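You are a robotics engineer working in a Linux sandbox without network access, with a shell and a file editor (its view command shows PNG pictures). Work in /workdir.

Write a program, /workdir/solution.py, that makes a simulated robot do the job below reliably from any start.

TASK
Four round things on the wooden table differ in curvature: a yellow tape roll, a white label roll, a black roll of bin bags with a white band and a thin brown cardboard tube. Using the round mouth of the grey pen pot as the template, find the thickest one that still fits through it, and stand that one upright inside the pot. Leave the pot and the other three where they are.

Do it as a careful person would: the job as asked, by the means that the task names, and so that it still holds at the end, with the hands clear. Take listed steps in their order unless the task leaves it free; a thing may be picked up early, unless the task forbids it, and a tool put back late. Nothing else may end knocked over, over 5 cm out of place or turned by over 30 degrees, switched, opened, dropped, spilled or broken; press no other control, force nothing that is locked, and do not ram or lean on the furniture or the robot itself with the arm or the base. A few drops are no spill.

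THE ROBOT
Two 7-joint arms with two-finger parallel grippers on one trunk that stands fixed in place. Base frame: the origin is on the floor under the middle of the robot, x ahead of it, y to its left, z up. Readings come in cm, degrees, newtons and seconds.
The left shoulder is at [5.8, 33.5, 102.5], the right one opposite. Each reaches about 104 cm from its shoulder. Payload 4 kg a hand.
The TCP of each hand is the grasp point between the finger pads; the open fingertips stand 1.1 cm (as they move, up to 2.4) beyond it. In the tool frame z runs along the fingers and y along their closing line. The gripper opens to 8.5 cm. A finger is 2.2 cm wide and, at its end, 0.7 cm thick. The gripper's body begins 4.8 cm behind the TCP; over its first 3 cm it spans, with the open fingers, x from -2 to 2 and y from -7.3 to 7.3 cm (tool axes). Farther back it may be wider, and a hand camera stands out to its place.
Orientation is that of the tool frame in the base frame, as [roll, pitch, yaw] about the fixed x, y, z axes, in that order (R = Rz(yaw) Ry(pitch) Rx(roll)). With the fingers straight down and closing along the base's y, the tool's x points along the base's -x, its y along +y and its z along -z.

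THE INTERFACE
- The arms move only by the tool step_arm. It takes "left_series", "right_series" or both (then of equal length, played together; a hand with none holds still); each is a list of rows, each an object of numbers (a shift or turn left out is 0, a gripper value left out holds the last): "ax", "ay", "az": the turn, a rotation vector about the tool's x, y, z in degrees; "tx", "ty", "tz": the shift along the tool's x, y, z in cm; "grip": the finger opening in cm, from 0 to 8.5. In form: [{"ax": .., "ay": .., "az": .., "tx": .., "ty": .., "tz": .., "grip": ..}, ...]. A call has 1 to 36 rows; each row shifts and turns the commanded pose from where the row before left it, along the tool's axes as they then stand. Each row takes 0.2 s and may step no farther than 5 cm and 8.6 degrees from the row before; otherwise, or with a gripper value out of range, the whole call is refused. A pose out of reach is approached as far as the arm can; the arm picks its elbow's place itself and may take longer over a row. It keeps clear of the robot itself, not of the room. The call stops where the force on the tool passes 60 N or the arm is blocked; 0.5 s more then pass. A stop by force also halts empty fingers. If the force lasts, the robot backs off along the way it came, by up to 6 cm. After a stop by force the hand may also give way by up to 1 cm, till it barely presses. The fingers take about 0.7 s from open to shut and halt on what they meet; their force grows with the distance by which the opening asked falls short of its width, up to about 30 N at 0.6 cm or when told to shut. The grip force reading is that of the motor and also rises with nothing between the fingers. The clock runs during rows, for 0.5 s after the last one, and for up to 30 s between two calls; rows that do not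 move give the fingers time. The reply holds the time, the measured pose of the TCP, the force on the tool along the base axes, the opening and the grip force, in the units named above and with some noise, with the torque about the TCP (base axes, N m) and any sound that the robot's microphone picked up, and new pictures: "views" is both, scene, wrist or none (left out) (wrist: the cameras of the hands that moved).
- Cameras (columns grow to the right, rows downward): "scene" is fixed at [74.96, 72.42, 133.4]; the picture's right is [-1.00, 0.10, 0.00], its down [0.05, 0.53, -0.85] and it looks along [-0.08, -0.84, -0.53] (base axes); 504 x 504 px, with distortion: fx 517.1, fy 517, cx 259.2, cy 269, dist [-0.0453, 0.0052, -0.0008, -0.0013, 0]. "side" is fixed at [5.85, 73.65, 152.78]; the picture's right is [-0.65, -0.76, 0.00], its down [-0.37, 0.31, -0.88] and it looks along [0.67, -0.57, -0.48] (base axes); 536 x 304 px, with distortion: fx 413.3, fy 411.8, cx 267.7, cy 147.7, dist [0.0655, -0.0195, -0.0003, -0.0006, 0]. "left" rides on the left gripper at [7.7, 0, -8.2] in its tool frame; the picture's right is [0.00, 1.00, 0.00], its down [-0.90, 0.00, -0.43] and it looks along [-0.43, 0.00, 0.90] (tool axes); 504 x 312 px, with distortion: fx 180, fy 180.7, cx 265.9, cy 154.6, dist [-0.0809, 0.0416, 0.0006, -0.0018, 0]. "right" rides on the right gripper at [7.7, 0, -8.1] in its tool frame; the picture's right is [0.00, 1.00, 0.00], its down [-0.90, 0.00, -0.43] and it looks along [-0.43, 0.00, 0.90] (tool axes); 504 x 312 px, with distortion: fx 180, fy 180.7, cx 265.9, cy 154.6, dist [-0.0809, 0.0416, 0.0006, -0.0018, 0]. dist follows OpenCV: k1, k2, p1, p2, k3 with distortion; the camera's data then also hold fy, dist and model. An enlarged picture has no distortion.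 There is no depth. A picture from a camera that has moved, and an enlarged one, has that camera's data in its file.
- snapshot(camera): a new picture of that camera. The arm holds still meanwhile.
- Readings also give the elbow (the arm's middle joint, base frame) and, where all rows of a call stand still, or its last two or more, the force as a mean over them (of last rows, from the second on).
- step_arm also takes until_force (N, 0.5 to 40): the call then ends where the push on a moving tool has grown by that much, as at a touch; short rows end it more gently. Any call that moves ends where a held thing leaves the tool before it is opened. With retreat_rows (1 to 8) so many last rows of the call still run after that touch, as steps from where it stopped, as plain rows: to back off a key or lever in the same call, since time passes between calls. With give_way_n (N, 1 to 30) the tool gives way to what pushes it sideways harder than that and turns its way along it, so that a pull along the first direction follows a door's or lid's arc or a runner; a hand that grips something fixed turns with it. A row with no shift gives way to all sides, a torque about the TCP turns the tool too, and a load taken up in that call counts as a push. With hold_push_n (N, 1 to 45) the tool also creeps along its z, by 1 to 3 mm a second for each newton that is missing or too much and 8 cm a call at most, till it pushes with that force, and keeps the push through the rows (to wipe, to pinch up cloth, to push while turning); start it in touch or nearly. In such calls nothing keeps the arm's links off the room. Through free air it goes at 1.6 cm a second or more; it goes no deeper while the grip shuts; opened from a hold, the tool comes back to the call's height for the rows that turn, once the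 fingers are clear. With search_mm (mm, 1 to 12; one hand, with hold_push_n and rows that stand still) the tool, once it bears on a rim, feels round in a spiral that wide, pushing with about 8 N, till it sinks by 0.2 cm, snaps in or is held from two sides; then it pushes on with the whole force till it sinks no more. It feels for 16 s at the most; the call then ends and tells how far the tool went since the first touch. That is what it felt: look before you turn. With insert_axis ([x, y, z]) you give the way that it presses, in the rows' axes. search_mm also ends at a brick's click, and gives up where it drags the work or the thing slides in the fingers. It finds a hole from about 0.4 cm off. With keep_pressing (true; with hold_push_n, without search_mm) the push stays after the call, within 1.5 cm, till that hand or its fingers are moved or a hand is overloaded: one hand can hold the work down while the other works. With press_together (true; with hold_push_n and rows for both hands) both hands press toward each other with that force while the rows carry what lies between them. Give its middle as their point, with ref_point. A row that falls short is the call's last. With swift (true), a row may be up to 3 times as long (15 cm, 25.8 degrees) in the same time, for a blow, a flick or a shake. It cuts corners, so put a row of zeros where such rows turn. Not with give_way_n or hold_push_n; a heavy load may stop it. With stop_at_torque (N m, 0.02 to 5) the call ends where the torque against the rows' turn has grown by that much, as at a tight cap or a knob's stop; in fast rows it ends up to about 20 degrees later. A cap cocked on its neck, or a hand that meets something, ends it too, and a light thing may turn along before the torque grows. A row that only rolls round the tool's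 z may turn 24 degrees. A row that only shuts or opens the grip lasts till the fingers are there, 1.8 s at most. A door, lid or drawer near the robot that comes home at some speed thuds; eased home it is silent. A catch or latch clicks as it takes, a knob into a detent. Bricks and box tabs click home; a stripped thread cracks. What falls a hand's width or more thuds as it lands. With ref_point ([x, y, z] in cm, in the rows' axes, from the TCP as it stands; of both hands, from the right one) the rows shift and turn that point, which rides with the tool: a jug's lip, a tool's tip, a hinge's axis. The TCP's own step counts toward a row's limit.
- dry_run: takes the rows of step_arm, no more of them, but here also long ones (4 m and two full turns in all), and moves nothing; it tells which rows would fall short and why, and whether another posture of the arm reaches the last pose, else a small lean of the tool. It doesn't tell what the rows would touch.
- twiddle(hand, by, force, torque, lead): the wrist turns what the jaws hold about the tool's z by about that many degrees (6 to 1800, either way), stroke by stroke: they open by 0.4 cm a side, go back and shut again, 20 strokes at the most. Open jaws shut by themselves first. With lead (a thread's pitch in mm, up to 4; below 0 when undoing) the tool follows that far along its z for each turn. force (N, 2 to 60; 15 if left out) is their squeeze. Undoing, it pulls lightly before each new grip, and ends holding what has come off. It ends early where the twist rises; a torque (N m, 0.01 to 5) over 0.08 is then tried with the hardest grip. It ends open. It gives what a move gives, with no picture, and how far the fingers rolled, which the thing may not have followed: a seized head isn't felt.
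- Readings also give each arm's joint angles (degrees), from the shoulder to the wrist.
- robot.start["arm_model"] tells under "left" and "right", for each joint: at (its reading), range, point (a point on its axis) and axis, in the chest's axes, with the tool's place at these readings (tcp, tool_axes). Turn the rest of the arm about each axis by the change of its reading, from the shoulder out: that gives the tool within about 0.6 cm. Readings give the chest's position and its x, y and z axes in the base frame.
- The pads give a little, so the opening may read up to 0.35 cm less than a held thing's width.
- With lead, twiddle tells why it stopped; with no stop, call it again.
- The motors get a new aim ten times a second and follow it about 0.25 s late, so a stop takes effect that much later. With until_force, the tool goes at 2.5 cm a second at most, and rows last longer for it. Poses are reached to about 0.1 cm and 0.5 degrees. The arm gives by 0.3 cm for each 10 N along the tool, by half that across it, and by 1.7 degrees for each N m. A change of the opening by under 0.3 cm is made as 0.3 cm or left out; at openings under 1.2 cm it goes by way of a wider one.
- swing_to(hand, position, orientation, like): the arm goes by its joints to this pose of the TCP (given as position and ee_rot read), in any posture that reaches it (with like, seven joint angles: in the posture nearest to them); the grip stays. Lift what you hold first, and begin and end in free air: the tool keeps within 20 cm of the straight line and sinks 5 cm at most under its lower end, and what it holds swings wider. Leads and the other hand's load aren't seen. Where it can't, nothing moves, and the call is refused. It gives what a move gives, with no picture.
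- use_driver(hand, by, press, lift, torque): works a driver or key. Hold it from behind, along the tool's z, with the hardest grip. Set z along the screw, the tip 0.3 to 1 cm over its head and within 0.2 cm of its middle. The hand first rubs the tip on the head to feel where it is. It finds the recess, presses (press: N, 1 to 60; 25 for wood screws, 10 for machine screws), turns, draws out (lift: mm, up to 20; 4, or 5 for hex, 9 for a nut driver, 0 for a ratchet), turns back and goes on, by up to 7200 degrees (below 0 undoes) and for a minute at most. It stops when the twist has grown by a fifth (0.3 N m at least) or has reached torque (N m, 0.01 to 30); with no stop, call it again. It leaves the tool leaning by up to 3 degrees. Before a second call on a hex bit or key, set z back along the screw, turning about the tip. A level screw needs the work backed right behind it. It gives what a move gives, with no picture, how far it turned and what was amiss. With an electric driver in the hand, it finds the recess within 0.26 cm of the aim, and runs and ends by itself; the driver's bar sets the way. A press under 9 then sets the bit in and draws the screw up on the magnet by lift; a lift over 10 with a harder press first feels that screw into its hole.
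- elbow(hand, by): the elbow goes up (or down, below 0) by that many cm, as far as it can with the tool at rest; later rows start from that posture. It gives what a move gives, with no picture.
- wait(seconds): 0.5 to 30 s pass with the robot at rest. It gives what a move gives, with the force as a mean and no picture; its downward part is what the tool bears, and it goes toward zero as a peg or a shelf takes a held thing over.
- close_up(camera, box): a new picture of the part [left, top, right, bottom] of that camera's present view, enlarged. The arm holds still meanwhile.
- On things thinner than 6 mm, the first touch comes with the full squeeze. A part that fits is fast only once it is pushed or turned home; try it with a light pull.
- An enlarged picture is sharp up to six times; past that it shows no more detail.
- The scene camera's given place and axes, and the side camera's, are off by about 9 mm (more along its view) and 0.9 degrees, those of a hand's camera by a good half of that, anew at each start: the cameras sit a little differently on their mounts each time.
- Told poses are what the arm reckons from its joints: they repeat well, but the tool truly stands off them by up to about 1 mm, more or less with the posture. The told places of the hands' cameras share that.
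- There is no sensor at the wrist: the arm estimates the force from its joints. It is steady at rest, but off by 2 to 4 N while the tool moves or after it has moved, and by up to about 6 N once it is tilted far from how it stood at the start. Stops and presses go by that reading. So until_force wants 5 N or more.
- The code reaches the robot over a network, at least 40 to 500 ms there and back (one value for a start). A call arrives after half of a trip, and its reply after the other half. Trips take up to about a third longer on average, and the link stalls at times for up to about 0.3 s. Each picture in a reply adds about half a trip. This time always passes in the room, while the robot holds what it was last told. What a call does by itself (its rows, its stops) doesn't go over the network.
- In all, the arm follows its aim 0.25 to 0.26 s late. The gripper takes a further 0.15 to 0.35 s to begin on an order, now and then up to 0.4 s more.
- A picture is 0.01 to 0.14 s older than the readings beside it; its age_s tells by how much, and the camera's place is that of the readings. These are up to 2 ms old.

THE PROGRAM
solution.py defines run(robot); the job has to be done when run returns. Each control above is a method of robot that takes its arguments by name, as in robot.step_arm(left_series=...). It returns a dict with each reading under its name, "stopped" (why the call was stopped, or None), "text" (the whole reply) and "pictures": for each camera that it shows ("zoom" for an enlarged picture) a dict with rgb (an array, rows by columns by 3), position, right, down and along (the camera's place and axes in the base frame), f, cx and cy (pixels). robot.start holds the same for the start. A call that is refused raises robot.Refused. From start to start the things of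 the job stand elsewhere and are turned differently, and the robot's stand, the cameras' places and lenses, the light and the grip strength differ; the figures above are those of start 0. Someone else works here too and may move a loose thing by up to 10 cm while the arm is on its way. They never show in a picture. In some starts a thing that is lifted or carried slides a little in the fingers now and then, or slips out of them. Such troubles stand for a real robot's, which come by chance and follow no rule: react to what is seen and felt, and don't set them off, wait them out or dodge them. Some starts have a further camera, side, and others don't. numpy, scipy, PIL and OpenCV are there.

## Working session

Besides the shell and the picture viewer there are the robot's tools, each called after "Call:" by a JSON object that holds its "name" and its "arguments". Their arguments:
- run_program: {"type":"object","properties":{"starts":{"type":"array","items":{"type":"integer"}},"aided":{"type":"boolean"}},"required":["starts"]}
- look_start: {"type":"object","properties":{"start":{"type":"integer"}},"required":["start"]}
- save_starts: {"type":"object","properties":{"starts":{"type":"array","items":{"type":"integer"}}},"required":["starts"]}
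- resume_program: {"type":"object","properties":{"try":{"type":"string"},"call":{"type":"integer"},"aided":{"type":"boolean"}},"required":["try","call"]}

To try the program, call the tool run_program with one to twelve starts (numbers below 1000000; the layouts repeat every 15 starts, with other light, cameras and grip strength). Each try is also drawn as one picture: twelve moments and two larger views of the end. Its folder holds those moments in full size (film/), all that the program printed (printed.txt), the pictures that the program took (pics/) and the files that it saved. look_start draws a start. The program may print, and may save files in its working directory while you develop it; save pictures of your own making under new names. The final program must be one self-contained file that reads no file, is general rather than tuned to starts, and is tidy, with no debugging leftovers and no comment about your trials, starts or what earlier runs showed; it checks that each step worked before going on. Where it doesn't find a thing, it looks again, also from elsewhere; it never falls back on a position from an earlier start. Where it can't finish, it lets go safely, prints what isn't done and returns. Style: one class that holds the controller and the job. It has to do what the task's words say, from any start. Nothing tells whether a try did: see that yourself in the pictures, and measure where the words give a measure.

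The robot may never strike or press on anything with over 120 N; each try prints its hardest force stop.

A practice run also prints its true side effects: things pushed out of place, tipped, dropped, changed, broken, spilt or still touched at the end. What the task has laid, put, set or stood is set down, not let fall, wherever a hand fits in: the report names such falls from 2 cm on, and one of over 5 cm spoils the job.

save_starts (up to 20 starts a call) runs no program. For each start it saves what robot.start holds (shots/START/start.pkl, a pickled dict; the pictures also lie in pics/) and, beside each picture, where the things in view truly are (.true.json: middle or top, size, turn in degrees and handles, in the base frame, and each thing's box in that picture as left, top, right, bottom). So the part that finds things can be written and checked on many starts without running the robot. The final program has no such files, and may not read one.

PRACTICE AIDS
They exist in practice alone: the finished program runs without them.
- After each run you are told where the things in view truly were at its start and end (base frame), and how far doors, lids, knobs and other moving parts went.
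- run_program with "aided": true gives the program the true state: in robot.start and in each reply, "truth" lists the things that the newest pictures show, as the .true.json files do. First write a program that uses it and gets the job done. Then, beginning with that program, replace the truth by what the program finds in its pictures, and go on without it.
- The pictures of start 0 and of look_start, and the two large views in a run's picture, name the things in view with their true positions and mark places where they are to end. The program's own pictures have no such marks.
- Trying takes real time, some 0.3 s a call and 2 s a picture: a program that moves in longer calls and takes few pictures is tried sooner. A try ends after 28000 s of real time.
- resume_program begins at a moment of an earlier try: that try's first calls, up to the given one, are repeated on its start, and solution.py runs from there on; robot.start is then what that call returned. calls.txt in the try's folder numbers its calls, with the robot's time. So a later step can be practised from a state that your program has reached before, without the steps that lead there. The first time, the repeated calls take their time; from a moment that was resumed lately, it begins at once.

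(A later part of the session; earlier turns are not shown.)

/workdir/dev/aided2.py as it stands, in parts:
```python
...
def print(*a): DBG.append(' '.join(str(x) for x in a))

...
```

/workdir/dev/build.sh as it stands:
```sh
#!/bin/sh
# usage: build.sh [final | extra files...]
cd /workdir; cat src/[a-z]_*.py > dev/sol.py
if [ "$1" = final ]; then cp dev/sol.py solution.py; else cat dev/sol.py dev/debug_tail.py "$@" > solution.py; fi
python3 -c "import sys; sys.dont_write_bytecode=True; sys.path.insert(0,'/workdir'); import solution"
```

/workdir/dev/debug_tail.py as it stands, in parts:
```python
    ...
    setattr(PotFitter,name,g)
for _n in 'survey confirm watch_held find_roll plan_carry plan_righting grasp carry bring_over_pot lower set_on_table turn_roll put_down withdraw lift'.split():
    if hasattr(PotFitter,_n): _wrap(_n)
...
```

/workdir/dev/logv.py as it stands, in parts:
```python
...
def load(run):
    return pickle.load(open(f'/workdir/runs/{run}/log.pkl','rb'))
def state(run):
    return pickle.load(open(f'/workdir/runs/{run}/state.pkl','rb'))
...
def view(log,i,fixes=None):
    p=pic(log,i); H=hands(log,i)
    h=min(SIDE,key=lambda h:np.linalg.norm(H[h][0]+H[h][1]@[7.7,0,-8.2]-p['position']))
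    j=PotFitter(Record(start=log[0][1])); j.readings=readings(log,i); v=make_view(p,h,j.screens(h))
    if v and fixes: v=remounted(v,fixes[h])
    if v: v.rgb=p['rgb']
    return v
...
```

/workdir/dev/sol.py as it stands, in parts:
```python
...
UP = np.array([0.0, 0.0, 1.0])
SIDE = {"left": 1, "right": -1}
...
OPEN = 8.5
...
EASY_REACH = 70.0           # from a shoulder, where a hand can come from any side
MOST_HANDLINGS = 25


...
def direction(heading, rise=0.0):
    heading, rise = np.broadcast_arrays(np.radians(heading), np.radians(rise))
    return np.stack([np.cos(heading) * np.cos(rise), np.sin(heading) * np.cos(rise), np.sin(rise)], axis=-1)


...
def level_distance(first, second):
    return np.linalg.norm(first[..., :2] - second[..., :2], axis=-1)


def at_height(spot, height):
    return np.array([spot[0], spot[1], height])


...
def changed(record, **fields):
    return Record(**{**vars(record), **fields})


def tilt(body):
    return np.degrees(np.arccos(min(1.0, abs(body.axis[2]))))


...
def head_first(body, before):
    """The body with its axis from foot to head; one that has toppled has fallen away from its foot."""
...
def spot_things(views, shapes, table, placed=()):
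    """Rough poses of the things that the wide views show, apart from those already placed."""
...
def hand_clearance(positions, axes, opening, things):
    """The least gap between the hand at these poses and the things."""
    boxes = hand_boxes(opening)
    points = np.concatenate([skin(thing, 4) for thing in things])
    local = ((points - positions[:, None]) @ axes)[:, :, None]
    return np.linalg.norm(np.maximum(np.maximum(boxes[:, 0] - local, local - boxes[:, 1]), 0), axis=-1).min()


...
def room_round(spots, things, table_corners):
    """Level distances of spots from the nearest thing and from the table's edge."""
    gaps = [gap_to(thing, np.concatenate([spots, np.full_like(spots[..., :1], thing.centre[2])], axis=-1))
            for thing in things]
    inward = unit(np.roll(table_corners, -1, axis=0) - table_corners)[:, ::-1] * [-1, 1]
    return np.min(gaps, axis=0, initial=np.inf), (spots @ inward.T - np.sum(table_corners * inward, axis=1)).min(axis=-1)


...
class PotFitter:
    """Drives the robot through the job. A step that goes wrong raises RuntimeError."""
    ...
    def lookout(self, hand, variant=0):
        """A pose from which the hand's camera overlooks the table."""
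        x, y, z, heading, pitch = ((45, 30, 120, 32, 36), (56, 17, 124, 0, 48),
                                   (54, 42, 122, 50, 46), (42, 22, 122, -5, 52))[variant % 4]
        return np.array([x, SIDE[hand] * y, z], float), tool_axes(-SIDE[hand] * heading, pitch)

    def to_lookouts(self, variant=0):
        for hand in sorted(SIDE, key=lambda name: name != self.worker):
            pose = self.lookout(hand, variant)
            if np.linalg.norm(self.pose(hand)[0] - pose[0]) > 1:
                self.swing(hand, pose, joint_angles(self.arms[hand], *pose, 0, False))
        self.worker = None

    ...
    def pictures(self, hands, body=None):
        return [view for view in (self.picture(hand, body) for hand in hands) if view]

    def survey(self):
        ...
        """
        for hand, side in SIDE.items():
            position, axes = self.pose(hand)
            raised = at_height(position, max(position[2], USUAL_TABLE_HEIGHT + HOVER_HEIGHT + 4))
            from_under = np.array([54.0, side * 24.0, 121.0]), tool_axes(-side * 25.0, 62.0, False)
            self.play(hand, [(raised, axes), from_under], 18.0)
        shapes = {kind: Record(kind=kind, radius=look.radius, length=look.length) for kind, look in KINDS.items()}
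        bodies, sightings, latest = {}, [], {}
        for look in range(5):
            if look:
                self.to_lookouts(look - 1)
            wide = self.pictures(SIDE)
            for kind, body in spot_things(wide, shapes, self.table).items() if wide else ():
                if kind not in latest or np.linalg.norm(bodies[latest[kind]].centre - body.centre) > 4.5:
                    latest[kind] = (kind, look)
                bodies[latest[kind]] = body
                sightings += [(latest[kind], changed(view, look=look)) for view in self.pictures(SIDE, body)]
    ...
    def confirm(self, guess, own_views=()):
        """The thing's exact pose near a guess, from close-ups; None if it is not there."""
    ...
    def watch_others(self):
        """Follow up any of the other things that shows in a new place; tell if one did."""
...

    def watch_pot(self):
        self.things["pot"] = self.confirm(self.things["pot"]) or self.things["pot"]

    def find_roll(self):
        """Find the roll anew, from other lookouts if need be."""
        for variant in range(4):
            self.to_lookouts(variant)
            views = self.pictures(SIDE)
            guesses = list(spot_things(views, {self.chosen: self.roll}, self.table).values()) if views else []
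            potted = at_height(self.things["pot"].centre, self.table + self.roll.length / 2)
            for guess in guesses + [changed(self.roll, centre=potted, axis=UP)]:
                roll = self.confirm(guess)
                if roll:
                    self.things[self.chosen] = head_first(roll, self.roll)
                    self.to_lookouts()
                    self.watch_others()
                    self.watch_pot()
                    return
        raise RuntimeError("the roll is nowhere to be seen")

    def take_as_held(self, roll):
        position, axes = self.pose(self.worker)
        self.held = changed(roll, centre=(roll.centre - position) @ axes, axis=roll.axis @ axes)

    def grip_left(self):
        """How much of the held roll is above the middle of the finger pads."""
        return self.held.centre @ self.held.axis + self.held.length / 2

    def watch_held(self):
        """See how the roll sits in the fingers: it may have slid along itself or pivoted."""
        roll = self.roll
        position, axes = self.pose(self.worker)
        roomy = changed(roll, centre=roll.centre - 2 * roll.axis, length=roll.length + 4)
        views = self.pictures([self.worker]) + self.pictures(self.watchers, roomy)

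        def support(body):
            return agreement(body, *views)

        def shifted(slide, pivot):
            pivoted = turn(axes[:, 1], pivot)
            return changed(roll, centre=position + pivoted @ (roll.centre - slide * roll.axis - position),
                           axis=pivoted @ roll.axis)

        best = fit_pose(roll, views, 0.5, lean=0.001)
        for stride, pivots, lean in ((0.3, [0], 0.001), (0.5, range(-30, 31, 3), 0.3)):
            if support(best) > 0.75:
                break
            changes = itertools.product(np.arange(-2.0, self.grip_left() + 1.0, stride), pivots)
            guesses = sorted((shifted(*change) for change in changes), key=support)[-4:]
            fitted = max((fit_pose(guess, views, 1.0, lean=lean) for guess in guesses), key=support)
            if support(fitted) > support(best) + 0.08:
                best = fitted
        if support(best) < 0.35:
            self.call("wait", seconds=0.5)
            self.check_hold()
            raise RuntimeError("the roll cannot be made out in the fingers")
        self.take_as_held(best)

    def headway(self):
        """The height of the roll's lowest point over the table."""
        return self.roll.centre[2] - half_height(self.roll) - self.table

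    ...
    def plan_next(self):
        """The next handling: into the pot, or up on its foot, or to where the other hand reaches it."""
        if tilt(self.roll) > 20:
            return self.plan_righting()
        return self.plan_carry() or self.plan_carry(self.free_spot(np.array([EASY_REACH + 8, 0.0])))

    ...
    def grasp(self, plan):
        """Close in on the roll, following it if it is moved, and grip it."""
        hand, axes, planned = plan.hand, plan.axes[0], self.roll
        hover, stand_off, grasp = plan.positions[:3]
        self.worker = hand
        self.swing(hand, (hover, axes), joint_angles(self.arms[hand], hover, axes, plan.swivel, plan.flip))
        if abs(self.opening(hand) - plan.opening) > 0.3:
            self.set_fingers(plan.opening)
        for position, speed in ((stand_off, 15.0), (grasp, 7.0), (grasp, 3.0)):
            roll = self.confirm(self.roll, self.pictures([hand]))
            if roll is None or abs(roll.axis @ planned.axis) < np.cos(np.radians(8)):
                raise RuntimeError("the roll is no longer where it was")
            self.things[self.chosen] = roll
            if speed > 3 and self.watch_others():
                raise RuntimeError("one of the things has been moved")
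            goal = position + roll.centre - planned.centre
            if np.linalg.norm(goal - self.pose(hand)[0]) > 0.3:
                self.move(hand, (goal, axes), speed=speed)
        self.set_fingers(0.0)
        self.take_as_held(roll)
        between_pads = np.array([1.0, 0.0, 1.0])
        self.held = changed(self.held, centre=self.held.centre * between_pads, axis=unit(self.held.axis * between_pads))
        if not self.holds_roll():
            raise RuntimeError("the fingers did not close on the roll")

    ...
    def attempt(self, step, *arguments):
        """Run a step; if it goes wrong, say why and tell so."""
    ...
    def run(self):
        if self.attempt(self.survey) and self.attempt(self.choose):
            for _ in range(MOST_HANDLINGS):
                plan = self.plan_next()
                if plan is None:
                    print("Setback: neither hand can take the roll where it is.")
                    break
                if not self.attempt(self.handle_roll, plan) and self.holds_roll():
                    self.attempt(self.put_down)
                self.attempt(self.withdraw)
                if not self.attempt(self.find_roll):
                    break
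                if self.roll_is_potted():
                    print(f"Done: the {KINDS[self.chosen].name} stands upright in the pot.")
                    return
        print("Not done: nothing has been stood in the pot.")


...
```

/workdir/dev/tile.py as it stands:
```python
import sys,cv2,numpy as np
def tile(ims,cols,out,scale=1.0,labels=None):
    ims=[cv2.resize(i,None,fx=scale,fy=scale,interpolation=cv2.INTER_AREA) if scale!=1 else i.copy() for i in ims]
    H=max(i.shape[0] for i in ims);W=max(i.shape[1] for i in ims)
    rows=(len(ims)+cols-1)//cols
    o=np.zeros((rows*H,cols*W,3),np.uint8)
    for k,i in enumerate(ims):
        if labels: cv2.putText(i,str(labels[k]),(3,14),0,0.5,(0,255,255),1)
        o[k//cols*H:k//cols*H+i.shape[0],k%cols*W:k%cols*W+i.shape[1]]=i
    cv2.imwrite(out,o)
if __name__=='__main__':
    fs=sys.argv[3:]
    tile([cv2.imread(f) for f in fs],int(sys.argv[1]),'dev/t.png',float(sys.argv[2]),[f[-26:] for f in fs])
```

```bash
cd /workdir && python3 - <<'E'
import re
p='src/d_job.py'; s=open(p).read()
old=s[s.index("    def watch_pot(self):"):s.index("    def take_as_held(self, roll):")]
new='''    def watch_pot(self):
        """Make sure of the pot's place, following it if it has been moved; tell if it was seen."""
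        pot = self.confirm(self.things["pot"])
        if pot is None and self.watch_others():
            pot = self.confirm(self.things["pot"])
        self.things["pot"] = pot or self.things["pot"]
        return pot is not None

    def find_roll(self):
        """Look for the roll all over the table and in the pot; tell if it was seen."""
        views = self.pictures(SIDE)
        guesses = list(spot_things(views, {self.chosen: self.roll}, self.table).values()) if views else []
        potted = at_height(self.things["pot"].centre, self.table + self.roll.length / 2)
        for guess in guesses + [changed(self.roll, centre=potted, axis=UP)]:
            roll = self.confirm(guess)
            if roll:
                self.things[self.chosen] = head_first(roll, self.roll)
                return True
        return False

    def review(self):
        """See anew where everything is, from other lookouts if need be."""
        roll_seen = pot_seen = False
        for variant in range(len(LOOKOUTS)):
            self.to_lookouts(variant)
            roll_seen = roll_seen or self.find_roll()
            self.watch_others()
            pot_seen = pot_seen or self.watch_pot()
            if roll_seen and pot_seen:
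                self.to_lookouts()
                return
        raise RuntimeError(f"the {'pot' if roll_seen else 'roll'} is nowhere to be seen")

'''
s=s.replace(old,new)
s=s.replace("if not self.attempt(self.find_roll):","if not self.attempt(self.review):")
s=s.replace('''        x, y, z, heading, pitch = ((45, 30, 120, 32, 36), (56, 17, 124, 0, 48),
                                   (54, 42, 122, 50, 46), (42, 22, 122, -5, 52))[variant % 4]
''','''        x, y, z, heading, pitch = LOOKOUTS[variant]
''')
s=s.replace("for look in range(5):","for look in range(len(LOOKOUTS) + 1):")
s=s.replace('''        for position, speed in ((stand_off, 15.0), (grasp, 7.0), (grasp, 3.0)):
''','''        stages = [(stand_off, 15.0), (grasp, 7.0)]
        if tilt(planned) < FALLEN:
            stages.append((grasp, 3.0))   # only a standing roll still shows between the fingers
        for position, speed in stages:
''')
s=s.replace("if tilt(self.roll) > 20:","if tilt(self.roll) > FALLEN:")
s=s.replace("if support(best) < 0.35:","if support(best) < 0.3:")
open(p,'w').write(s)
p='src/a_head.py'; s=open(p).read()
s=s.replace('''MOST_HANDLINGS = 25
''','''FALLEN = 20.0               # the tilt from which the roll has to be righted first
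MOST_HANDLINGS = 25

# Where a hand's camera overlooks the table: x, y outward, z, heading inward and pitch of the fingers.
LOOKOUTS = ((45, 30, 120, 32, 36), (56, 17, 124, 0, 48), (54, 42, 122, 50, 46), (42, 22, 122, -5, 52))
''')
open(p,'w').write(s)
E
sed -i 's/watch_held find_roll plan_carry/watch_held find_roll review plan_carry/' dev/debug_tail.py
cat > dev/x_move.py <<'E'

# practice only: believe a thing to stand up to 10 cm off until a random moment, as if it were then moved
_PH={}
_sv=PotFitter.choose
def _sv2(self):
    _sv(self)
    rng=np.random.default_rng(int(self.robot.start['pictures']['left']['rgb'].sum()))
    kind=['bags','pot'][rng.integers(2)]
    true=self.things[kind]; rest=[b for k,b in self.things.items() if k!=kind]
    when=int(rng.integers(3)) if kind=='bags' else ['carry','lifted','over'][rng.integers(3)]
    for _ in range(200):
        d=rng.uniform(3,10)*direction(rng.uniform(0,360))
        gap,edge=room_round((true.centre+d)[None,:2],rest,self.table_corners)
        if gap[0]<true.radius+1 or edge[0]<true.radius+1: continue
        self.things[kind]=changed(true,centre=true.centre+d)
        if kind=='pot': break
        plan=self.plan_next()
        if plan is None: print('no plan for',self.things[kind].centre); continue
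        way=np.concatenate([plan.positions[:1]]+[np.linspace(plan.positions[i],plan.positions[i+1],10) for i in range(when)])
        if hand_clearance(way,plan.axes[0],OPEN,[true])>0.5: break
    _PH.update(kind=kind,when=when,n=0); print('phantom',kind,d.round(1),when)
PotFitter.choose=_sv2
_cf=PotFitter.confirm
def _active(self):
    if not _PH: return False
    if _PH['kind']=='pot' and self.held is not None:
        off=level_distance(self.roll.centre,self.things['pot'].centre)
        if {'carry':off<25,'lifted':self.headway()>9,'over':off<3}[_PH['when']]: _PH.clear(); return False
    return True
def _cf2(self,guess,*a):
    if _active(self) and guess.kind==_PH['kind']:
        if guess.kind=='pot': return self.things['pot']
        if _PH['n']<_PH['when']:
            _PH['n']+=1; return guess
        _PH.clear()
    return _cf(self,guess,*a)
PotFitter.confirm=_cf2
E
dev/build.sh dev/x_move.py && grep -n "FALLEN\|LOOKOUTS" dev/sol.py
```

```text
40:FALLEN = 20.0               # the tilt from which the roll has to be righted first
44:LOOKOUTS = ((45, 30, 120, 32, 36), (56, 17, 124, 0, 48), (54, 42, 122, 50, 46), (42, 22, 122, -5, 52))
724:        x, y, z, heading, pitch = LOOKOUTS[variant]
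783:        for look in range(len(LOOKOUTS) + 1):
891:        for variant in range(len(LOOKOUTS)):
1083:        if tilt(self.roll) > FALLEN:
1110:        if tilt(planned) < FALLEN:
1246:        if tilt(self.roll) > FALLEN:
```

Call:
{"name": "run_program", "arguments": {"starts": [166,167,168,169,170,171,172,173,174,175,176,177], "aided": true}}

```text
start 166: the program ran to its end; ended at 151 s after 91 calls; force stops 0; side effects: none; picture: runs/012_start166/film.png
truly, at the start (base frame, cm): roll of bin bags middle [68.8, 31.9, 84.9], turned -42.0 degrees; pen pot top [82.0, -11.3, 75.8], turned 46.0 degrees; empty roll core middle [70.2, 4.0, 77.0], turned -88.0 degrees; pen pot middle [82.0, -11.3, 80.3], turned 46.0 degrees
truly, at the end (base frame, cm): roll of bin bags middle [82.1, -11.1, 85.3], turned -65.0 degrees; pen pot top [82.0, -11.3, 75.8], turned 46.0 degrees
The mouth is 7.5 cm wide; the roll of bin bags 5.1, the label roll 8.2, the tape roll 10.7, the cardboard tube 3.1.
The thickest that fits is the roll of bin bags.
phantom pot [ 6.3 -6.   0. ] carry
Done: the roll of bin bags stands upright in the pot.

start 167: the program ran to its end; ended at 94 s after 84 calls; force stops 0; side effects: none; picture: runs/012_start167/film.png
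truly, at the start (base frame, cm): roll of bin bags middle [92.3, 14.1, 84.9], turned 141.0 degrees; pen pot top [74.8, -30.5, 75.8], turned -40.0 degrees; pen pot middle [74.8, -30.5, 80.3], turned -40.0 degrees; empty roll core middle [67.6, 0.7, 77.0], turned -90.0 degrees
truly, at the end (base frame, cm): roll of bin bags middle [74.9, -30.5, 85.3], turned 101.0 degrees; pen pot top [74.8, -30.5, 75.8], turned -40.0 degrees
The mouth is 7.5 cm wide; the roll of bin bags 5.1, the label roll 8.2, the tape roll 10.7, the cardboard tube 3.1.
The thickest that fits is the roll of bin bags.
phantom bags [-3.9  3.2  0. ] 0
Done: the roll of bin bags stands upright in the pot.

start 168: the program ran to its end; ended at 98 s after 69 calls; force stops 0; side effects: none; picture: runs/012_start168/film.png
truly, at the start (base frame, cm): roll of bin bags middle [76.9, 20.1, 84.9], turned 173.0 degrees; pen pot top [80.4, 9.5, 75.8], turned -174.0 degrees; empty roll core middle [62.8, 3.4, 77.0], turned -85.0 degrees
truly, at the end (base frame, cm): roll of bin bags middle [80.5, 9.4, 85.3], turned 174.0 degrees; pen pot top [80.4, 9.5, 75.8], turned -174.0 degrees
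The mouth is 7.6 cm wide; the roll of bin bags 5.2, the label roll 8.3, the tape roll 10.8, the cardboard tube 3.1.
The thickest that fits is the roll of bin bags.
phantom bags [-5.   3.6  0. ] 1
Done: the roll of bin bags stands upright in the pot.

start 169: the program ran to its end; ended at 102 s after 83 calls; force stops 0; side effects: none; picture: runs/012_start169/film.png
truly, at the start (base frame, cm): roll of bin bags middle [74.6, 34.0, 84.9], turned -80.0 degrees; pen pot top [80.3, -12.6, 75.8], turned 96.0 degrees; empty roll core middle [65.1, 1.2, 77.0], turned -87.0 degrees; pen pot middle [80.3, -12.6, 80.3], turned 96.0 degrees
truly, at the end (base frame, cm): roll of bin bags middle [80.4, -12.6, 85.3], turned -91.0 degrees; pen pot top [80.3, -12.6, 75.8], turned 96.0 degrees
The mouth is 7.6 cm wide; the roll of bin bags 5.1, the label roll 8.2, the tape roll 10.7, the cardboard tube 3.0.
The thickest that fits is the roll of bin bags.
phantom pot [ 3.4 -1.9  0. ] lifted
Done: the roll of bin bags stands upright in the pot.

start 170: the program ran to its end; ended at 127 s after 102 calls; force stops 0; side effects: none; picture: runs/012_start170/film.png
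truly, at the start (base frame, cm): roll of bin bags middle [93.6, 31.7, 84.9], turned 121.0 degrees; pen pot top [88.5, 13.9, 75.8], turned -128.0 degrees; empty roll core middle [64.7, 5.4, 77.0], turned -85.0 degrees
truly, at the end (base frame, cm): roll of bin bags middle [88.7, 13.9, 85.3], turned 116.0 degrees; pen pot top [88.5, 13.9, 75.8], turned -128.0 degrees
The mouth is 7.6 cm wide; the roll of bin bags 5.2, the label roll 8.2, the tape roll 10.8, the cardboard tube 3.1.
The thickest that fits is the roll of bin bags.
phantom bags [-4.7 -5.1  0. ] 1
Setback: the roll has slid down in the fingers.
Done: the roll of bin bags stands upright in the pot.

start 171: the program ran to its end; ended at 155 s after 98 calls; force stops 0; side effects: none; picture: runs/012_start171/film.png
truly, at the start (base frame, cm): roll of bin bags middle [86.4, 0.5, 84.9], turned -95.0 degrees; pen pot top [85.9, -16.2, 75.8], turned 157.0 degrees; empty roll core middle [66.4, -9.7, 77.0], turned -95.0 degrees
truly, at the end (base frame, cm): roll of bin bags middle [85.8, -16.3, 85.3], turned -97.0 degrees; pen pot top [85.9, -16.2, 75.8], turned 157.0 degrees
The mouth is 7.5 cm wide; the roll of bin bags 5.1, the label roll 8.2, the tape roll 10.7, the cardboard tube 3.1.
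The thickest that fits is the roll of bin bags.
phantom bags [1.  8.2 0. ] 1
Setback: the roll is no longer where it was.
Done: the roll of bin bags stands upright in the pot.

start 172: the program ran to its end; ended at 150 s after 101 calls; force stops 0; side effects: none; picture: runs/012_start172/film.png
truly, at the start (base frame, cm): roll of bin bags middle [84.8, 28.7, 84.9], turned 130.0 degrees; pen pot top [80.2, -22.4, 75.8], turned -166.0 degrees; pen pot middle [80.2, -22.4, 80.3], turned -166.0 degrees; empty roll core middle [63.7, 3.8, 77.0], turned -85.0 degrees
truly, at the end (base frame, cm): roll of bin bags middle [80.6, -22.4, 85.3], turned 106.0 degrees; pen pot top [80.2, -22.4, 75.8], turned -166.0 degrees
The mouth is 7.6 cm wide; the roll of bin bags 5.1, the label roll 8.1, the tape roll 10.7, the cardboard tube 3.0.
The thickest that fits is the roll of bin bags.
phantom pot [-0.9  4.8  0. ] over
Done: the roll of bin bags stands upright in the pot.

start 173: the program ran to its end; ended at 129 s after 104 calls; force stops 0; side effects: none; picture: runs/012_start173/film.png
truly, at the start (base frame, cm): roll of bin bags middle [75.5, 26.7, 84.9], turned 161.0 degrees; pen pot top [85.2, -26.4, 75.8], turned 165.0 degrees; empty roll core middle [68.1, -6.0, 77.0], turned -93.0 degrees
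truly, at the end (base frame, cm): roll of bin bags middle [85.3, -26.5, 85.3], turned 133.0 degrees; pen pot top [85.2, -26.4, 75.8], turned 165.0 degrees
The mouth is 7.6 cm wide; the roll of bin bags 5.2, the label roll 8.2, the tape roll 10.8, the cardboard tube 3.0.
The thickest that fits is the roll of bin bags.
phantom bags [-4.9  0.4  0. ] 2
Setback: the roll is no longer where it was.
Done: the roll of bin bags stands upright in the pot.

start 174: the program ran to its end; ended at 217 s after 160 calls; force stops 0; side effects: none; picture: runs/012_start174/film.png
truly, at the start (base frame, cm): roll of bin bags middle [91.1, -9.7, 84.9], turned 178.0 degrees; pen pot top [69.2, -10.4, 75.8], turned -166.0 degrees; empty roll core middle [71.2, -0.2, 77.0], turned -94.0 degrees; pen pot middle [69.2, -10.4, 80.3], turned -166.0 degrees
truly, at the end (base frame, cm): roll of bin bags middle [69.4, -10.4, 85.3], turned -162.0 degrees; pen pot top [69.2, -10.4, 75.8], turned -166.0 degrees
The mouth is 7.7 cm wide; the roll of bin bags 5.1, the label roll 8.2, the tape roll 10.8, the cardboard tube 3.1.
The thickest that fits is the roll of bin bags.
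phantom bags [-5.9  0.7  0. ] 1
Setback: the roll has slid down in the fingers.
Setback: the roll has slid down in the fingers.
Setback: the roll has slid down in the fingers.
Done: the roll of bin bags stands upright in the pot.

start 175: the program ran to its end; ended at 110 s after 79 calls; force stops 0; side effects: none; picture: runs/012_start175/film.png
truly, at the start (base frame, cm): roll of bin bags middle [70.5, 19.1, 84.9], turned 50.0 degrees; pen pot top [87.1, -22.2, 75.8], turned -90.0 degrees; empty roll core middle [68.8, 0.2, 77.0], turned -89.0 degrees
truly, at the end (base frame, cm): roll of bin bags middle [87.1, -22.7, 85.3], turned 17.0 degrees; pen pot top [87.1, -22.2, 75.8], turned -90.0 degrees
The mouth is 7.6 cm wide; the roll of bin bags 5.3, the label roll 8.2, the tape roll 10.8, the cardboard tube 3.1.
The thickest that fits is the roll of bin bags.
phantom pot [1.9 8.4 0. ] lifted
Done: the roll of bin bags stands upright in the pot.

start 176: the program ran to its end; ended at 167 s after 94 calls; force stops 0; side effects: none; picture: runs/012_start176/film.png
truly, at the start (base frame, cm): roll of bin bags middle [62.1, 5.7, 84.9], turned -93.0 degrees; pen pot top [60.2, -26.3, 75.8], turned -138.0 degrees; pen pot middle [60.2, -26.3, 80.3], turned -138.0 degrees; empty roll core middle [65.6, -11.5, 77.0], turned -96.0 degrees
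truly, at the end (base frame, cm): roll of bin bags middle [60.2, -26.7, 85.3], turned -109.0 degrees; pen pot top [60.2, -26.3, 75.8], turned -138.0 degrees; pen pot middle [60.2, -26.3, 80.3], turned -138.0 degrees
The mouth is 7.5 cm wide; the roll of bin bags 5.2, the label roll 8.1, the tape roll 10.7, the cardboard tube 3.0.
The thickest that fits is the roll of bin bags.
phantom bags [ 6.1 -7.2  0. ] 0
Setback: the roll is no longer where it was.
Done: the roll of bin bags stands upright in the pot.

start 177: the program ran to its end; ended at 94 s after 77 calls; force stops 0; side effects: none; picture: runs/012_start177/film.png
truly, at the start (base frame, cm): roll of bin bags middle [85.9, 11.8, 84.9], turned 27.0 degrees; pen pot top [91.9, -15.7, 75.8], turned 132.0 degrees; empty roll core middle [69.8, 4.3, 77.0], turned -86.0 degrees
truly, at the end (base frame, cm): roll of bin bags middle [91.9, -15.7, 85.3], turned 15.0 degrees; pen pot top [91.9, -15.7, 75.8], turned 132.0 degrees
The mouth is 7.5 cm wide; the roll of bin bags 5.1, the label roll 8.2, the tape roll 10.7, the cardboard tube 3.1.
The thickest that fits is the roll of bin bags.
phantom pot [-3.3  3.4  0. ] over
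Done: the roll of bin bags stands upright in the pot.
```

```bash
cd /workdir && for n in 167 168 170 174 173; do echo == $n; grep -A14 -m1 "^> grasp" runs/012_start$n/dbg.txt | grep -v "^> grasp"| cut -c1-170; done; for n in 166 169 172 175 177; do echo == $n; grep -A1 "^> confirm <pot" runs/012_start$n/dbg.txt | grep -v '^--' | cut -c1-170; done
```

```text
== 167
  #31 swing_to left t=33.3 [72.18, 17.73, 108.5] q=[14, 31, -1, 120, -4, -56, 2] F=[-2.0, 3.3, 1.1] w=8.53  
> confirm <bags [88.19 17.32 84.91] tilt 0.1 head 5> .
< confirm <bags [92.07 14.13 84.93] tilt 0.0 head 23> agree [0.98 0.93 0.97 0.93] TRUE ([92.3, 14.1, 84.9], 0)
  #35 step_arm left t=37.1 [82.28, 15.94, 90.23] q=[14, 62, 0, 99, -3, -66, 1] F=[-1.7, 2.0, 3.3] w=8.53  
> confirm <bags [92.07 14.13 84.93] tilt 0.0 head 23> .
< confirm <bags [92.08 14.15 84.91] tilt 0.0 head -12> agree [0.96 0.91 0.97 0.97] TRUE ([92.3, 14.1, 84.9], 0)
  #39 step_arm left t=41.0 [92.03, 14.18, 89.31] q=[13, 69, 0, 76, -2, -50, 1] F=[-1.6, 2.7, 3.0] w=8.53  
> confirm <bags [92.08 14.15 84.91] tilt 0.0 head -12> .
< confirm <bags [92.09 14.15 84.9 ] tilt 0.1 head 27> agree [0.93 0.79 0.93 0.88] TRUE ([92.3, 14.1, 84.9], 0)
  #42 step_arm left t=43.9 [92.03, 14.16, 89.4] q=[13, 69, 0, 76, -2, -50, 1] F=[-1.6, 2.4, 3.2] w=5.12  
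> carry <plan left worth 11.9 grasp [88.2 17.3 89.3] z [ 0.98 -0.19 -0.09] end z [ 0.53 -0.84 -0.09] swivel 0 flip True spot None skew -15.0>
> lift 4.5
  #43 step_arm left t=45.5 [92.05, 14.16, 93.85] q=[13, 64, 0, 78, -2, -46, 1] F=[-1.5, 3.0, -0.8] w=5.12  
> watch_held 
== 168
  #31 swing_to right t=40.7 [63.7, 13.75, 108.19] q=[21, 38, -1, 86, 87, -45, -63] F=[-0.3, -0.5, 0.1] w=8.52  
  #34 step_arm right t=44.3 [68.97, 14.78, 92.62] q=[20, 57, -2, 79, 76, -48, -46] F=[-1.8, -2.4, -1.7] w=8.52  
> confirm <bags [72.05 23.76 84.72] tilt 0.1 head -13> .
< confirm <bags [77.06 20.17 84.69] tilt 0.7 head -1> agree [0.4  0.16 0.88 0.92] TRUE ([76.9, 20.1, 84.9], 0)
  #38 step_arm right t=49.0 [77.01, 20.11, 89.21] q=[23, 71, 2, 51, 86, -45, -65] F=[-1.0, -0.5, -1.0] w=8.52  
> confirm <bags [77.06 20.17 84.69] tilt 0.7 head -1> .
< confirm <bags [77.01 20.21 84.76] tilt 0.1 head -69> agree [0.89 0.59 0.87 0.61] TRUE ([76.9, 20.1, 84.9], 0)
  #41 step_arm right t=52.4 [76.99, 20.14, 89.28] q=[23, 71, 2, 51, 86, -45, -65] F=[-1.2, -0.3, -0.9] w=5.12  
> carry <plan right worth 17.2 grasp [72.1 23.8 89.2] z [ 0.31  0.89 -0.34] end z [ 0.47  0.81 -0.34] swivel 0 flip True spot None skew 30.0>
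> lift 4.5
  #42 step_arm right t=54.2 [77.06, 20.12, 93.77] q=[24, 67, 4, 51, 88, -46, -71] F=[0.1, -0.2, -3.9] w=5.12  
> watch_held 
< watch_held None <bags [77.07 20.21 89.29] tilt 0.0 head 70> in tool [-4.18 -0.02  1.63] agree 0.86 TRUE ([77.0, 20.1, 89.4], 0)
> bring_over_pot 
== 170
  #31 swing_to left t=36.5 [73.15, 25.43, 108.51] q=[7, 27, 0, 118, -4, -46, 2] F=[-1.0, -4.7, 3.4] w=8.52  
  #34 step_arm left t=39.2 [78.85, 27.51, 91.24] q=[4, 54, 0, 110, 1, -65, -1] F=[-0.4, -2.2, 3.9] w=8.52  
> confirm <bags [88.67 26.63 84.99] tilt 0.1 head 55> .
< confirm <bags [93.37 31.71 85.01] tilt 0.0 head 74> agree [0.95 0.98 0.96 0.98] TRUE ([93.6, 31.7, 84.9], 0)
  #38 step_arm left t=43.8 [93.36, 31.73, 89.51] q=[-1, 65, 1, 78, 8, -44, -5] F=[-1.7, -2.5, 2.5] w=8.52  
> confirm <bags [93.37 31.71 85.01] tilt 0.0 head 74> .
< confirm <bags [93.38 31.71 85.  ] tilt 0.0 head 100> agree [0.93 0.72 0.94 0.72] TRUE ([93.6, 31.7, 84.9], 0)
  #41 step_arm left t=46.1 [93.33, 31.72, 89.47] q=[-1, 65, 0, 78, 8, -44, -6] F=[-1.4, -1.9, 4.2] w=5.17  
> carry <plan left worth 19.5 grasp [88.7 26.6 89.5] z [ 0.98 -0.08 -0.17] end z [ 0.96 -0.23 -0.17] swivel 0 flip True spot None skew 0.0>
> lift 4.5
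  #42 step_arm left t=47.7 [93.33, 31.71, 94.06] q=[-1, 60, 0, 79, 9, -40, -6] F=[-1.5, -2.1, -1.6] w=5.17  
> watch_held 
< watch_held None <bags [93.42 31.69 89.53] tilt 0.4 head 73> in tool [-4.45 -0.02  0.87] agree 0.98 TRUE ([93.6, 31.7, 89.5], 0)
  #46 step_arm left t=51.8 [84.03, 23.63, 94.07] q=[6, 54, 0, 100, 1, -54, 0] F=[-2.1, -0.5, 5.8] w=5.29  
== 174
  #31 swing_to left t=34.3 [74.79, -0.87, 108.44] q=[10, 40, 0, 80, 89, -45, -67] F=[-0.6, 0.5, 0.5] w=8.53  
  #34 step_arm left t=37.2 [80.26, -1.13, 92.76] q=[8, 59, -2, 72, 79, -46, -51] F=[-0.8, -0.4, 0.5] w=8.53  
> confirm <bags [85.24 -8.97 84.89] tilt 0.1 head 4> .
< confirm <bags [91.16 -9.68 84.86] tilt 0.4 head 27> agree [0.28 0.   0.97 0.95] TRUE ([91.1, -9.7, 84.9], 0)
  #38 step_arm left t=42.0 [91.12, -9.7, 89.44] q=[16, 82, 9, 22, 95, -44, -90] F=[-1.7, -0.8, 1.8] w=8.53  
> confirm <bags [91.16 -9.68 84.86] tilt 0.4 head 27> .
< confirm <bags [91.13 -9.68 84.93] tilt 0.1 head 48> agree [0.96 0.61 0.96 0.61] TRUE ([91.1, -9.7, 84.9], 0)
  #41 step_arm left t=44.8 [91.13, -9.67, 89.45] q=[16, 82, 9, 22, 95, -44, -90] F=[-1.0, -1.6, 1.4] w=5.16  
> carry <plan left worth 17.2 grasp [85.2 -9.  89.4] z [ 0.5  -0.8  -0.34] end z [ 0.4  -0.85 -0.34] swivel 0 flip True spot None skew -30.0>
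> lift 4.5
  #42 step_arm left t=47.8 [91.18, -9.71, 93.86] q=[16, 79, 11, 22, 97, -46, -94] F=[0.6, 0.2, -0.9] w=5.16  
> watch_held 
< watch_held None <bags [90.65 -9.47 85.25] tilt 2.4 head 2> in tool [-8.25  0.34  2.51] agree 0.90 TRUE ([90.8, -9.4, 85.2], 2)
! carry RuntimeError('the roll has slid down in the fingers')
== 173
  #31 swing_to right t=40.8 [62.43, 16.71, 108.48] q=[24, 38, -2, 84, 88, -44, -65] F=[-0.5, -0.5, 1.3] w=8.52  
  #34 step_arm right t=43.6 [67.8, 18.09, 92.88] q=[22, 58, -3, 76, 78, -46, -48] F=[-0.5, -1.5, 1.6] w=8.52  
> confirm <tube [68.01 -6.07 77.06] tilt 90.0 head -4>
< confirm <tube [67.99 -6.25 77.05] tilt 90.0 head -6> agree [0.69] TRUE None
  #38 step_arm right t=47.1 [70.47, 27.16, 89.48] q=[29, 68, -2, 57, 82, -40, -59] F=[-0.6, -2.9, 1.5] w=8.52  
> confirm <bags [70.52 27.09 84.96] tilt 0.1 head 24> .
< confirm <bags [76.45 28.41 84.91] tilt 12.2 head 57> agree [0.13 0.17 0.96 0.75] TRUE ([76.4, 28.4, 85.2], 11)
! grasp RuntimeError('the roll is no longer where it was')
> withdraw 
  #41 step_arm right t=50.2 [67.78, 18.06, 92.97] q=[22, 57, -3, 76, 78, -46, -48] F=[-1.7, -1.0, 3.3] w=8.52  
  #42 step_arm right t=52.5 [62.47, 16.78, 108.54] q=[24, 38, -2, 83, 88, -44, -65] F=[-0.6, -1.5, 1.5] w=8.52  
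> review 
  #43 swing_to right t=62.4 [44.98, -30.02, 119.96] q=[-26, -15, 3, 114, -53, 61, 80] F=[-0.9, -2.6, 0.5] w=8.52  
> find_roll 
== 166
> confirm <pot [ 88.46 -17.07  80.14] tilt 0.0 head 41>
< confirm None agree [0.28] TRUE ([82.0, -11.3, 80.3], 0)
> confirm <pot [ 82.   -11.    80.15] tilt 0.0 head 0>
< confirm <pot [ 82.16 -11.12  80.14] tilt 0.0 head 68> agree [0.98] TRUE ([82.0, -11.3, 80.3], 0)
> confirm <pot [ 82.16 -11.12  80.14] tilt 0.0 head 68>
< confirm <pot [ 82.15 -11.11  80.14] tilt 0.0 head 57> agree [0.99] TRUE ([82.0, -11.3, 80.3], 0)
> confirm <pot [ 82.15 -11.11  80.14] tilt 0.0 head 57>
< confirm <pot [ 82.16 -11.11  80.14] tilt 0.0 head 60> agree [0.87] TRUE ([82.0, -11.3, 80.3], 0)
> confirm <pot [ 82.16 -11.11  80.14] tilt 0.0 head 60>
< confirm <pot [ 82.13 -11.08  80.16] tilt 0.0 head 49> agree [0.84 0.85] TRUE ([82.0, -11.3, 80.3], 0)
== 169
> confirm <pot [ 83.84 -14.53  80.21] tilt 0.0 head 59>
< confirm <pot [ 80.46 -12.66  80.21] tilt 0.0 head 85> agree [1.] TRUE ([80.3, -12.6, 80.3], 0)
> confirm <pot [ 80.46 -12.66  80.21] tilt 0.0 head 85>
< confirm <pot [ 80.42 -12.66  80.21] tilt 0.0 head 52> agree [1.] TRUE ([80.3, -12.6, 80.3], 0)
> confirm <pot [ 80.42 -12.66  80.21] tilt 0.0 head 52>
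< confirm <pot [ 80.43 -12.66  80.21] tilt 0.0 head 63> agree [0.85] TRUE ([80.3, -12.6, 80.3], 0)
> confirm <pot [ 80.43 -12.66  80.21] tilt 0.0 head 63>
< confirm <pot [ 80.41 -12.64  80.19] tilt 0.0 head 43> agree [0.78 0.85] TRUE ([80.3, -12.6, 80.3], 0)
== 172
> confirm <pot [ 79.33 -17.5   80.55] tilt 0.0 head 76>
< confirm None agree [0.11] TRUE ([80.2, -22.4, 80.3], 0)
> confirm <pot [ 79.33 -17.5   80.55] tilt 0.0 head 76>
< confirm None agree [0.09] TRUE ([80.2, -22.4, 80.3], 0)
> confirm <pot [ 79.33 -17.5   80.55] tilt 0.0 head 76>
< confirm None agree [0.06] TRUE ([80.2, -22.4, 80.3], 0)
> confirm <pot [ 81.   -22.    80.53] tilt 0.0 head 0>
< confirm <pot [ 80.26 -22.26  80.52] tilt 0.0 head -129> agree [0.89] TRUE ([80.2, -22.4, 80.3], 0)
> confirm <pot [ 80.26 -22.26  80.52] tilt 0.0 head -129>
< confirm <pot [ 80.29 -22.25  80.52] tilt 0.0 head -142> agree [0.92] TRUE ([80.2, -22.4, 80.3], 0)
> confirm <pot [ 80.29 -22.25  80.52] tilt 0.0 head -142>
< confirm <pot [ 80.28 -22.24  80.52] tilt 0.0 head 143> agree [1.] TRUE ([80.2, -22.4, 80.3], 0)
> confirm <pot [ 80.28 -22.24  80.52] tilt 0.0 head 143>
< confirm <pot [ 80.27 -22.22  80.53] tilt 0.0 head 100> agree [0.86] TRUE ([80.2, -22.4, 80.3], 0)
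> confirm <pot [ 80.27 -22.22  80.53] tilt 0.0 head 100>
< confirm <pot [ 80.27 -22.24  80.54] tilt 0.0 head 73> agree [0.65 0.85] TRUE ([80.2, -22.4, 80.3], 0)
== 175
> confirm <pot [ 88.87 -13.81  80.64] tilt 0.0 head 62>
< confirm None agree [0.] TRUE ([87.1, -22.2, 80.3], 0)
> confirm <pot [ 87.   -22.    80.61] tilt 0.0 head 0>
< confirm <pot [ 87.   -22.39  80.61] tilt 0.0 head 76> agree [0.75] TRUE ([87.1, -22.2, 80.3], 0)
> confirm <pot [ 87.   -22.39  80.61] tilt 0.0 head 76>
< confirm <pot [ 87.02 -22.44  80.61] tilt 0.0 head 69> agree [0.78] TRUE ([87.1, -22.2, 80.3], 0)
> confirm <pot [ 87.02 -22.44  80.61] tilt 0.0 head 69>
< confirm <pot [ 87.03 -22.35  80.6 ] tilt 0.0 head 31> agree [0.93] TRUE ([87.1, -22.2, 80.3], 0)
> confirm <pot [ 87.03 -22.35  80.6 ] tilt 0.0 head 31>
< confirm <pot [ 87.03 -22.23  80.63] tilt 0.0 head 30> agree [0.72 0.85] TRUE ([87.1, -22.2, 80.3], 0)
== 177
> confirm <pot [ 88.55 -12.29  80.45] tilt 0.0 head 62>
< confirm <pot [ 91.84 -15.76  80.43] tilt 0.0 head 30> agree [0.76] TRUE ([91.9, -15.7, 80.3], 0)
> confirm <pot [ 91.84 -15.76  80.43] tilt 0.0 head 30>
< confirm <pot [ 91.82 -15.76  80.43] tilt 0.0 head 36> agree [0.91] TRUE ([91.9, -15.7, 80.3], 0)
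> confirm <pot [ 91.82 -15.76  80.43] tilt 0.0 head 36>
< confirm <pot [ 91.84 -15.73  80.44] tilt 0.0 head 47> agree [0.72 0.85] TRUE ([91.9, -15.7, 80.3], 0)
```

```bash
cd /workdir && grep -A32 -m1 "^> bring_over_pot" runs/012_start172/dbg.txt | cut -c1-190; cat dev/t_vis.py
```

```text
> bring_over_pot 
> lift 9.263436197239656
  #55 step_arm left t=84.6 [80.56, -6.98, 103.08] q=[12, 53, -4, 65, 92, -39, -71] F=[-0.3, -1.7, -4.7] w=5.16  
> watch_held 
< watch_held None <bags [80.46 -6.91 98.81] tilt 0.1 head -26> in tool [-4.05  0.04  1.37] agree 0.91 TRUE ([80.6, -7.0, 98.7], 0)
  #59 step_arm left t=89.3 [79.42, -17.55, 103.05] q=[23, 56, -3, 57, 93, -31, -78] F=[1.0, -1.1, -4.0] w=5.16  
> confirm <pot [ 79.33 -17.5   80.55] tilt 0.0 head 76>
< confirm None agree [0.11] TRUE ([80.2, -22.4, 80.3], 0)
> watch_held 
< watch_held None <bags [ 79.25 -17.42  98.88] tilt 0.1 head -29> in tool [-3.99  0.08  1.25] agree 0.90 TRUE ([79.4, -17.6, 98.7], 0)
> lower 
  #64 step_arm left t=95.7 [79.48, -17.47, 99.06] q=[21, 59, -6, 59, 87, -30, -69] F=[-0.3, -2.0, -0.8] w=5.16 stopped in row 10 (left hand): the force on the tool changed by as much as  
> watch_held 
< watch_held None <bags [ 79.35 -17.38  94.9 ] tilt 0.2 head 85> in tool [-3.96  0.05  1.27] agree 0.88 TRUE ([79.5, -17.5, 94.8], 0)
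  #67 step_arm left t=99.1 [79.44, -17.47, 99.07] q=[21, 59, -6, 59, 87, -30, -69] F=[-0.8, -1.1, -0.1] w=5.16 stopped in row 4 (left hand): the force on the tool changed by as much as w 
> watch_held 
< watch_held None <bags [ 79.34 -17.36  94.88] tilt 0.1 head 67> in tool [-3.98  0.02  1.3 ] agree 0.87 TRUE ([79.5, -17.5, 94.8], 0)
< lower False 
> lift 2.0
  #70 step_arm left t=102.0 [79.44, -17.48, 101.07] q=[22, 57, -4, 58, 90, -30, -73] F=[-0.5, -0.7, -4.4] w=5.16  
> confirm <pot [ 79.33 -17.5   80.55] tilt 0.0 head 76>
< confirm None agree [0.09] TRUE ([80.2, -22.4, 80.3], 0)
> confirm <pot [ 79.33 -17.5   80.55] tilt 0.0 head 76>
< confirm None agree [0.06] TRUE ([80.2, -22.4, 80.3], 0)
> confirm <pot [ 81.   -22.    80.53] tilt 0.0 head 0>
< confirm <pot [ 80.26 -22.26  80.52] tilt 0.0 head -129> agree [0.89] TRUE ([80.2, -22.4, 80.3], 0)
> confirm <pot [ 80.26 -22.26  80.52] tilt 0.0 head -129>
< confirm <pot [ 80.29 -22.25  80.52] tilt 0.0 head -142> agree [0.92] TRUE ([80.2, -22.4, 80.3], 0)
> watch_held 
< watch_held None <bags [ 79.3  -17.35  96.83] tilt 0.1 head -30> in tool [-4.04  0.04  1.28] agree 0.89 TRUE ([79.4, -17.5, 96.7], 0)
> bring_over_pot 
> lift 1.9329801438015295
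  #78 step_arm left t=108.9 [79.37, -17.53, 102.98] q=[23, 56, -3, 58, 93, -31, -78] F=[0.2, -0.9, -4.5] w=5.16  
import sys; sys.argv=['x']
exec(open('t_cal.py').read().split('def test')[0])
for i,j in enumerate(J):
    p=j.plan_carry(); v=cam(*j.lookout(OTHER[p.hand]))
    print(i,p.hand,round(p.worth),[round(in_sight(v,skin(b,6)).mean(),2) for b in (changed(j.roll,centre=at_height(j.things['pot'].centre,99)),j.roll,j.things['pot'])],project(v,at_height(j.things['pot'].centre,108.5)).round())
for k in range(4):
    q=joint_angles(j.arms['left'],*j.lookout('left',k),0,False); print(q,ease(j.arms['left'],q[None]))
print(j.arms['left'].limits.tolist())
```

```bash
cd /workdir/dev && python3 logv.py 012_start172 56 60 61 62 63 72 && ls && python3 - <<'E'
import sys; sys.argv=['x']
from logv import *
run='012_start172'; log=load(run); st=state(run)
th=st['things']
for i in (61,72):
    v=view(log,i,st['fixes'])
    roll=changed(th['bags'],centre=np.array([79.3,-17.4,98.8]))
    f=spot_things([v],{k:b for k,b in th.items() if k!='bags'},st['table'],[roll])
    print(i,{k:(b.centre.round(),round(b.score,2),th[k].centre.round()) for k,b in f.items()})
E
```

```text
aided1.py
aided2.py
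build.sh
data.py
debug_tail.py
draw.py
logv.py
m_left.png
m_right.png
m_scenea.png
m_sceneb.png
m_side.png
mont.py
moved.py
sol.py
stats.py
t.png
t2.png
t_cal.py
t_held.py
t_plan.py
t_right.py
t_spot.py
t_vis.py
tile.py
x_drop.py
x_move.py
61 {'labels': (array([ 80., -22.,  80.]), np.float64(0.48), array([101.,  -3.,  80.])), 'pot': (array([101.,  -3.,  81.]), np.float64(0.6), array([ 80., -22.,  81.])), 'tape': (array([ 85., -21.,  78.]), np.float64(0.6), array([100.,  12.,  78.])), 'tube': (array([63.,  4., 77.]), np.float64(1.01), array([64.,  4., 77.]))}
72 {'labels': (array([ 80., -22.,  80.]), np.float64(0.48), array([101.,  -3.,  80.])), 'pot': (array([ 81., -22.,  81.]), np.float64(0.6), array([ 80., -22.,  81.])), 'tape': (array([121., -33.,  78.]), np.float64(0.4), array([100.,  12.,  78.])), 'tube': (array([63.,  4., 77.]), np.float64(1.01), array([64.,  4., 77.]))}
```

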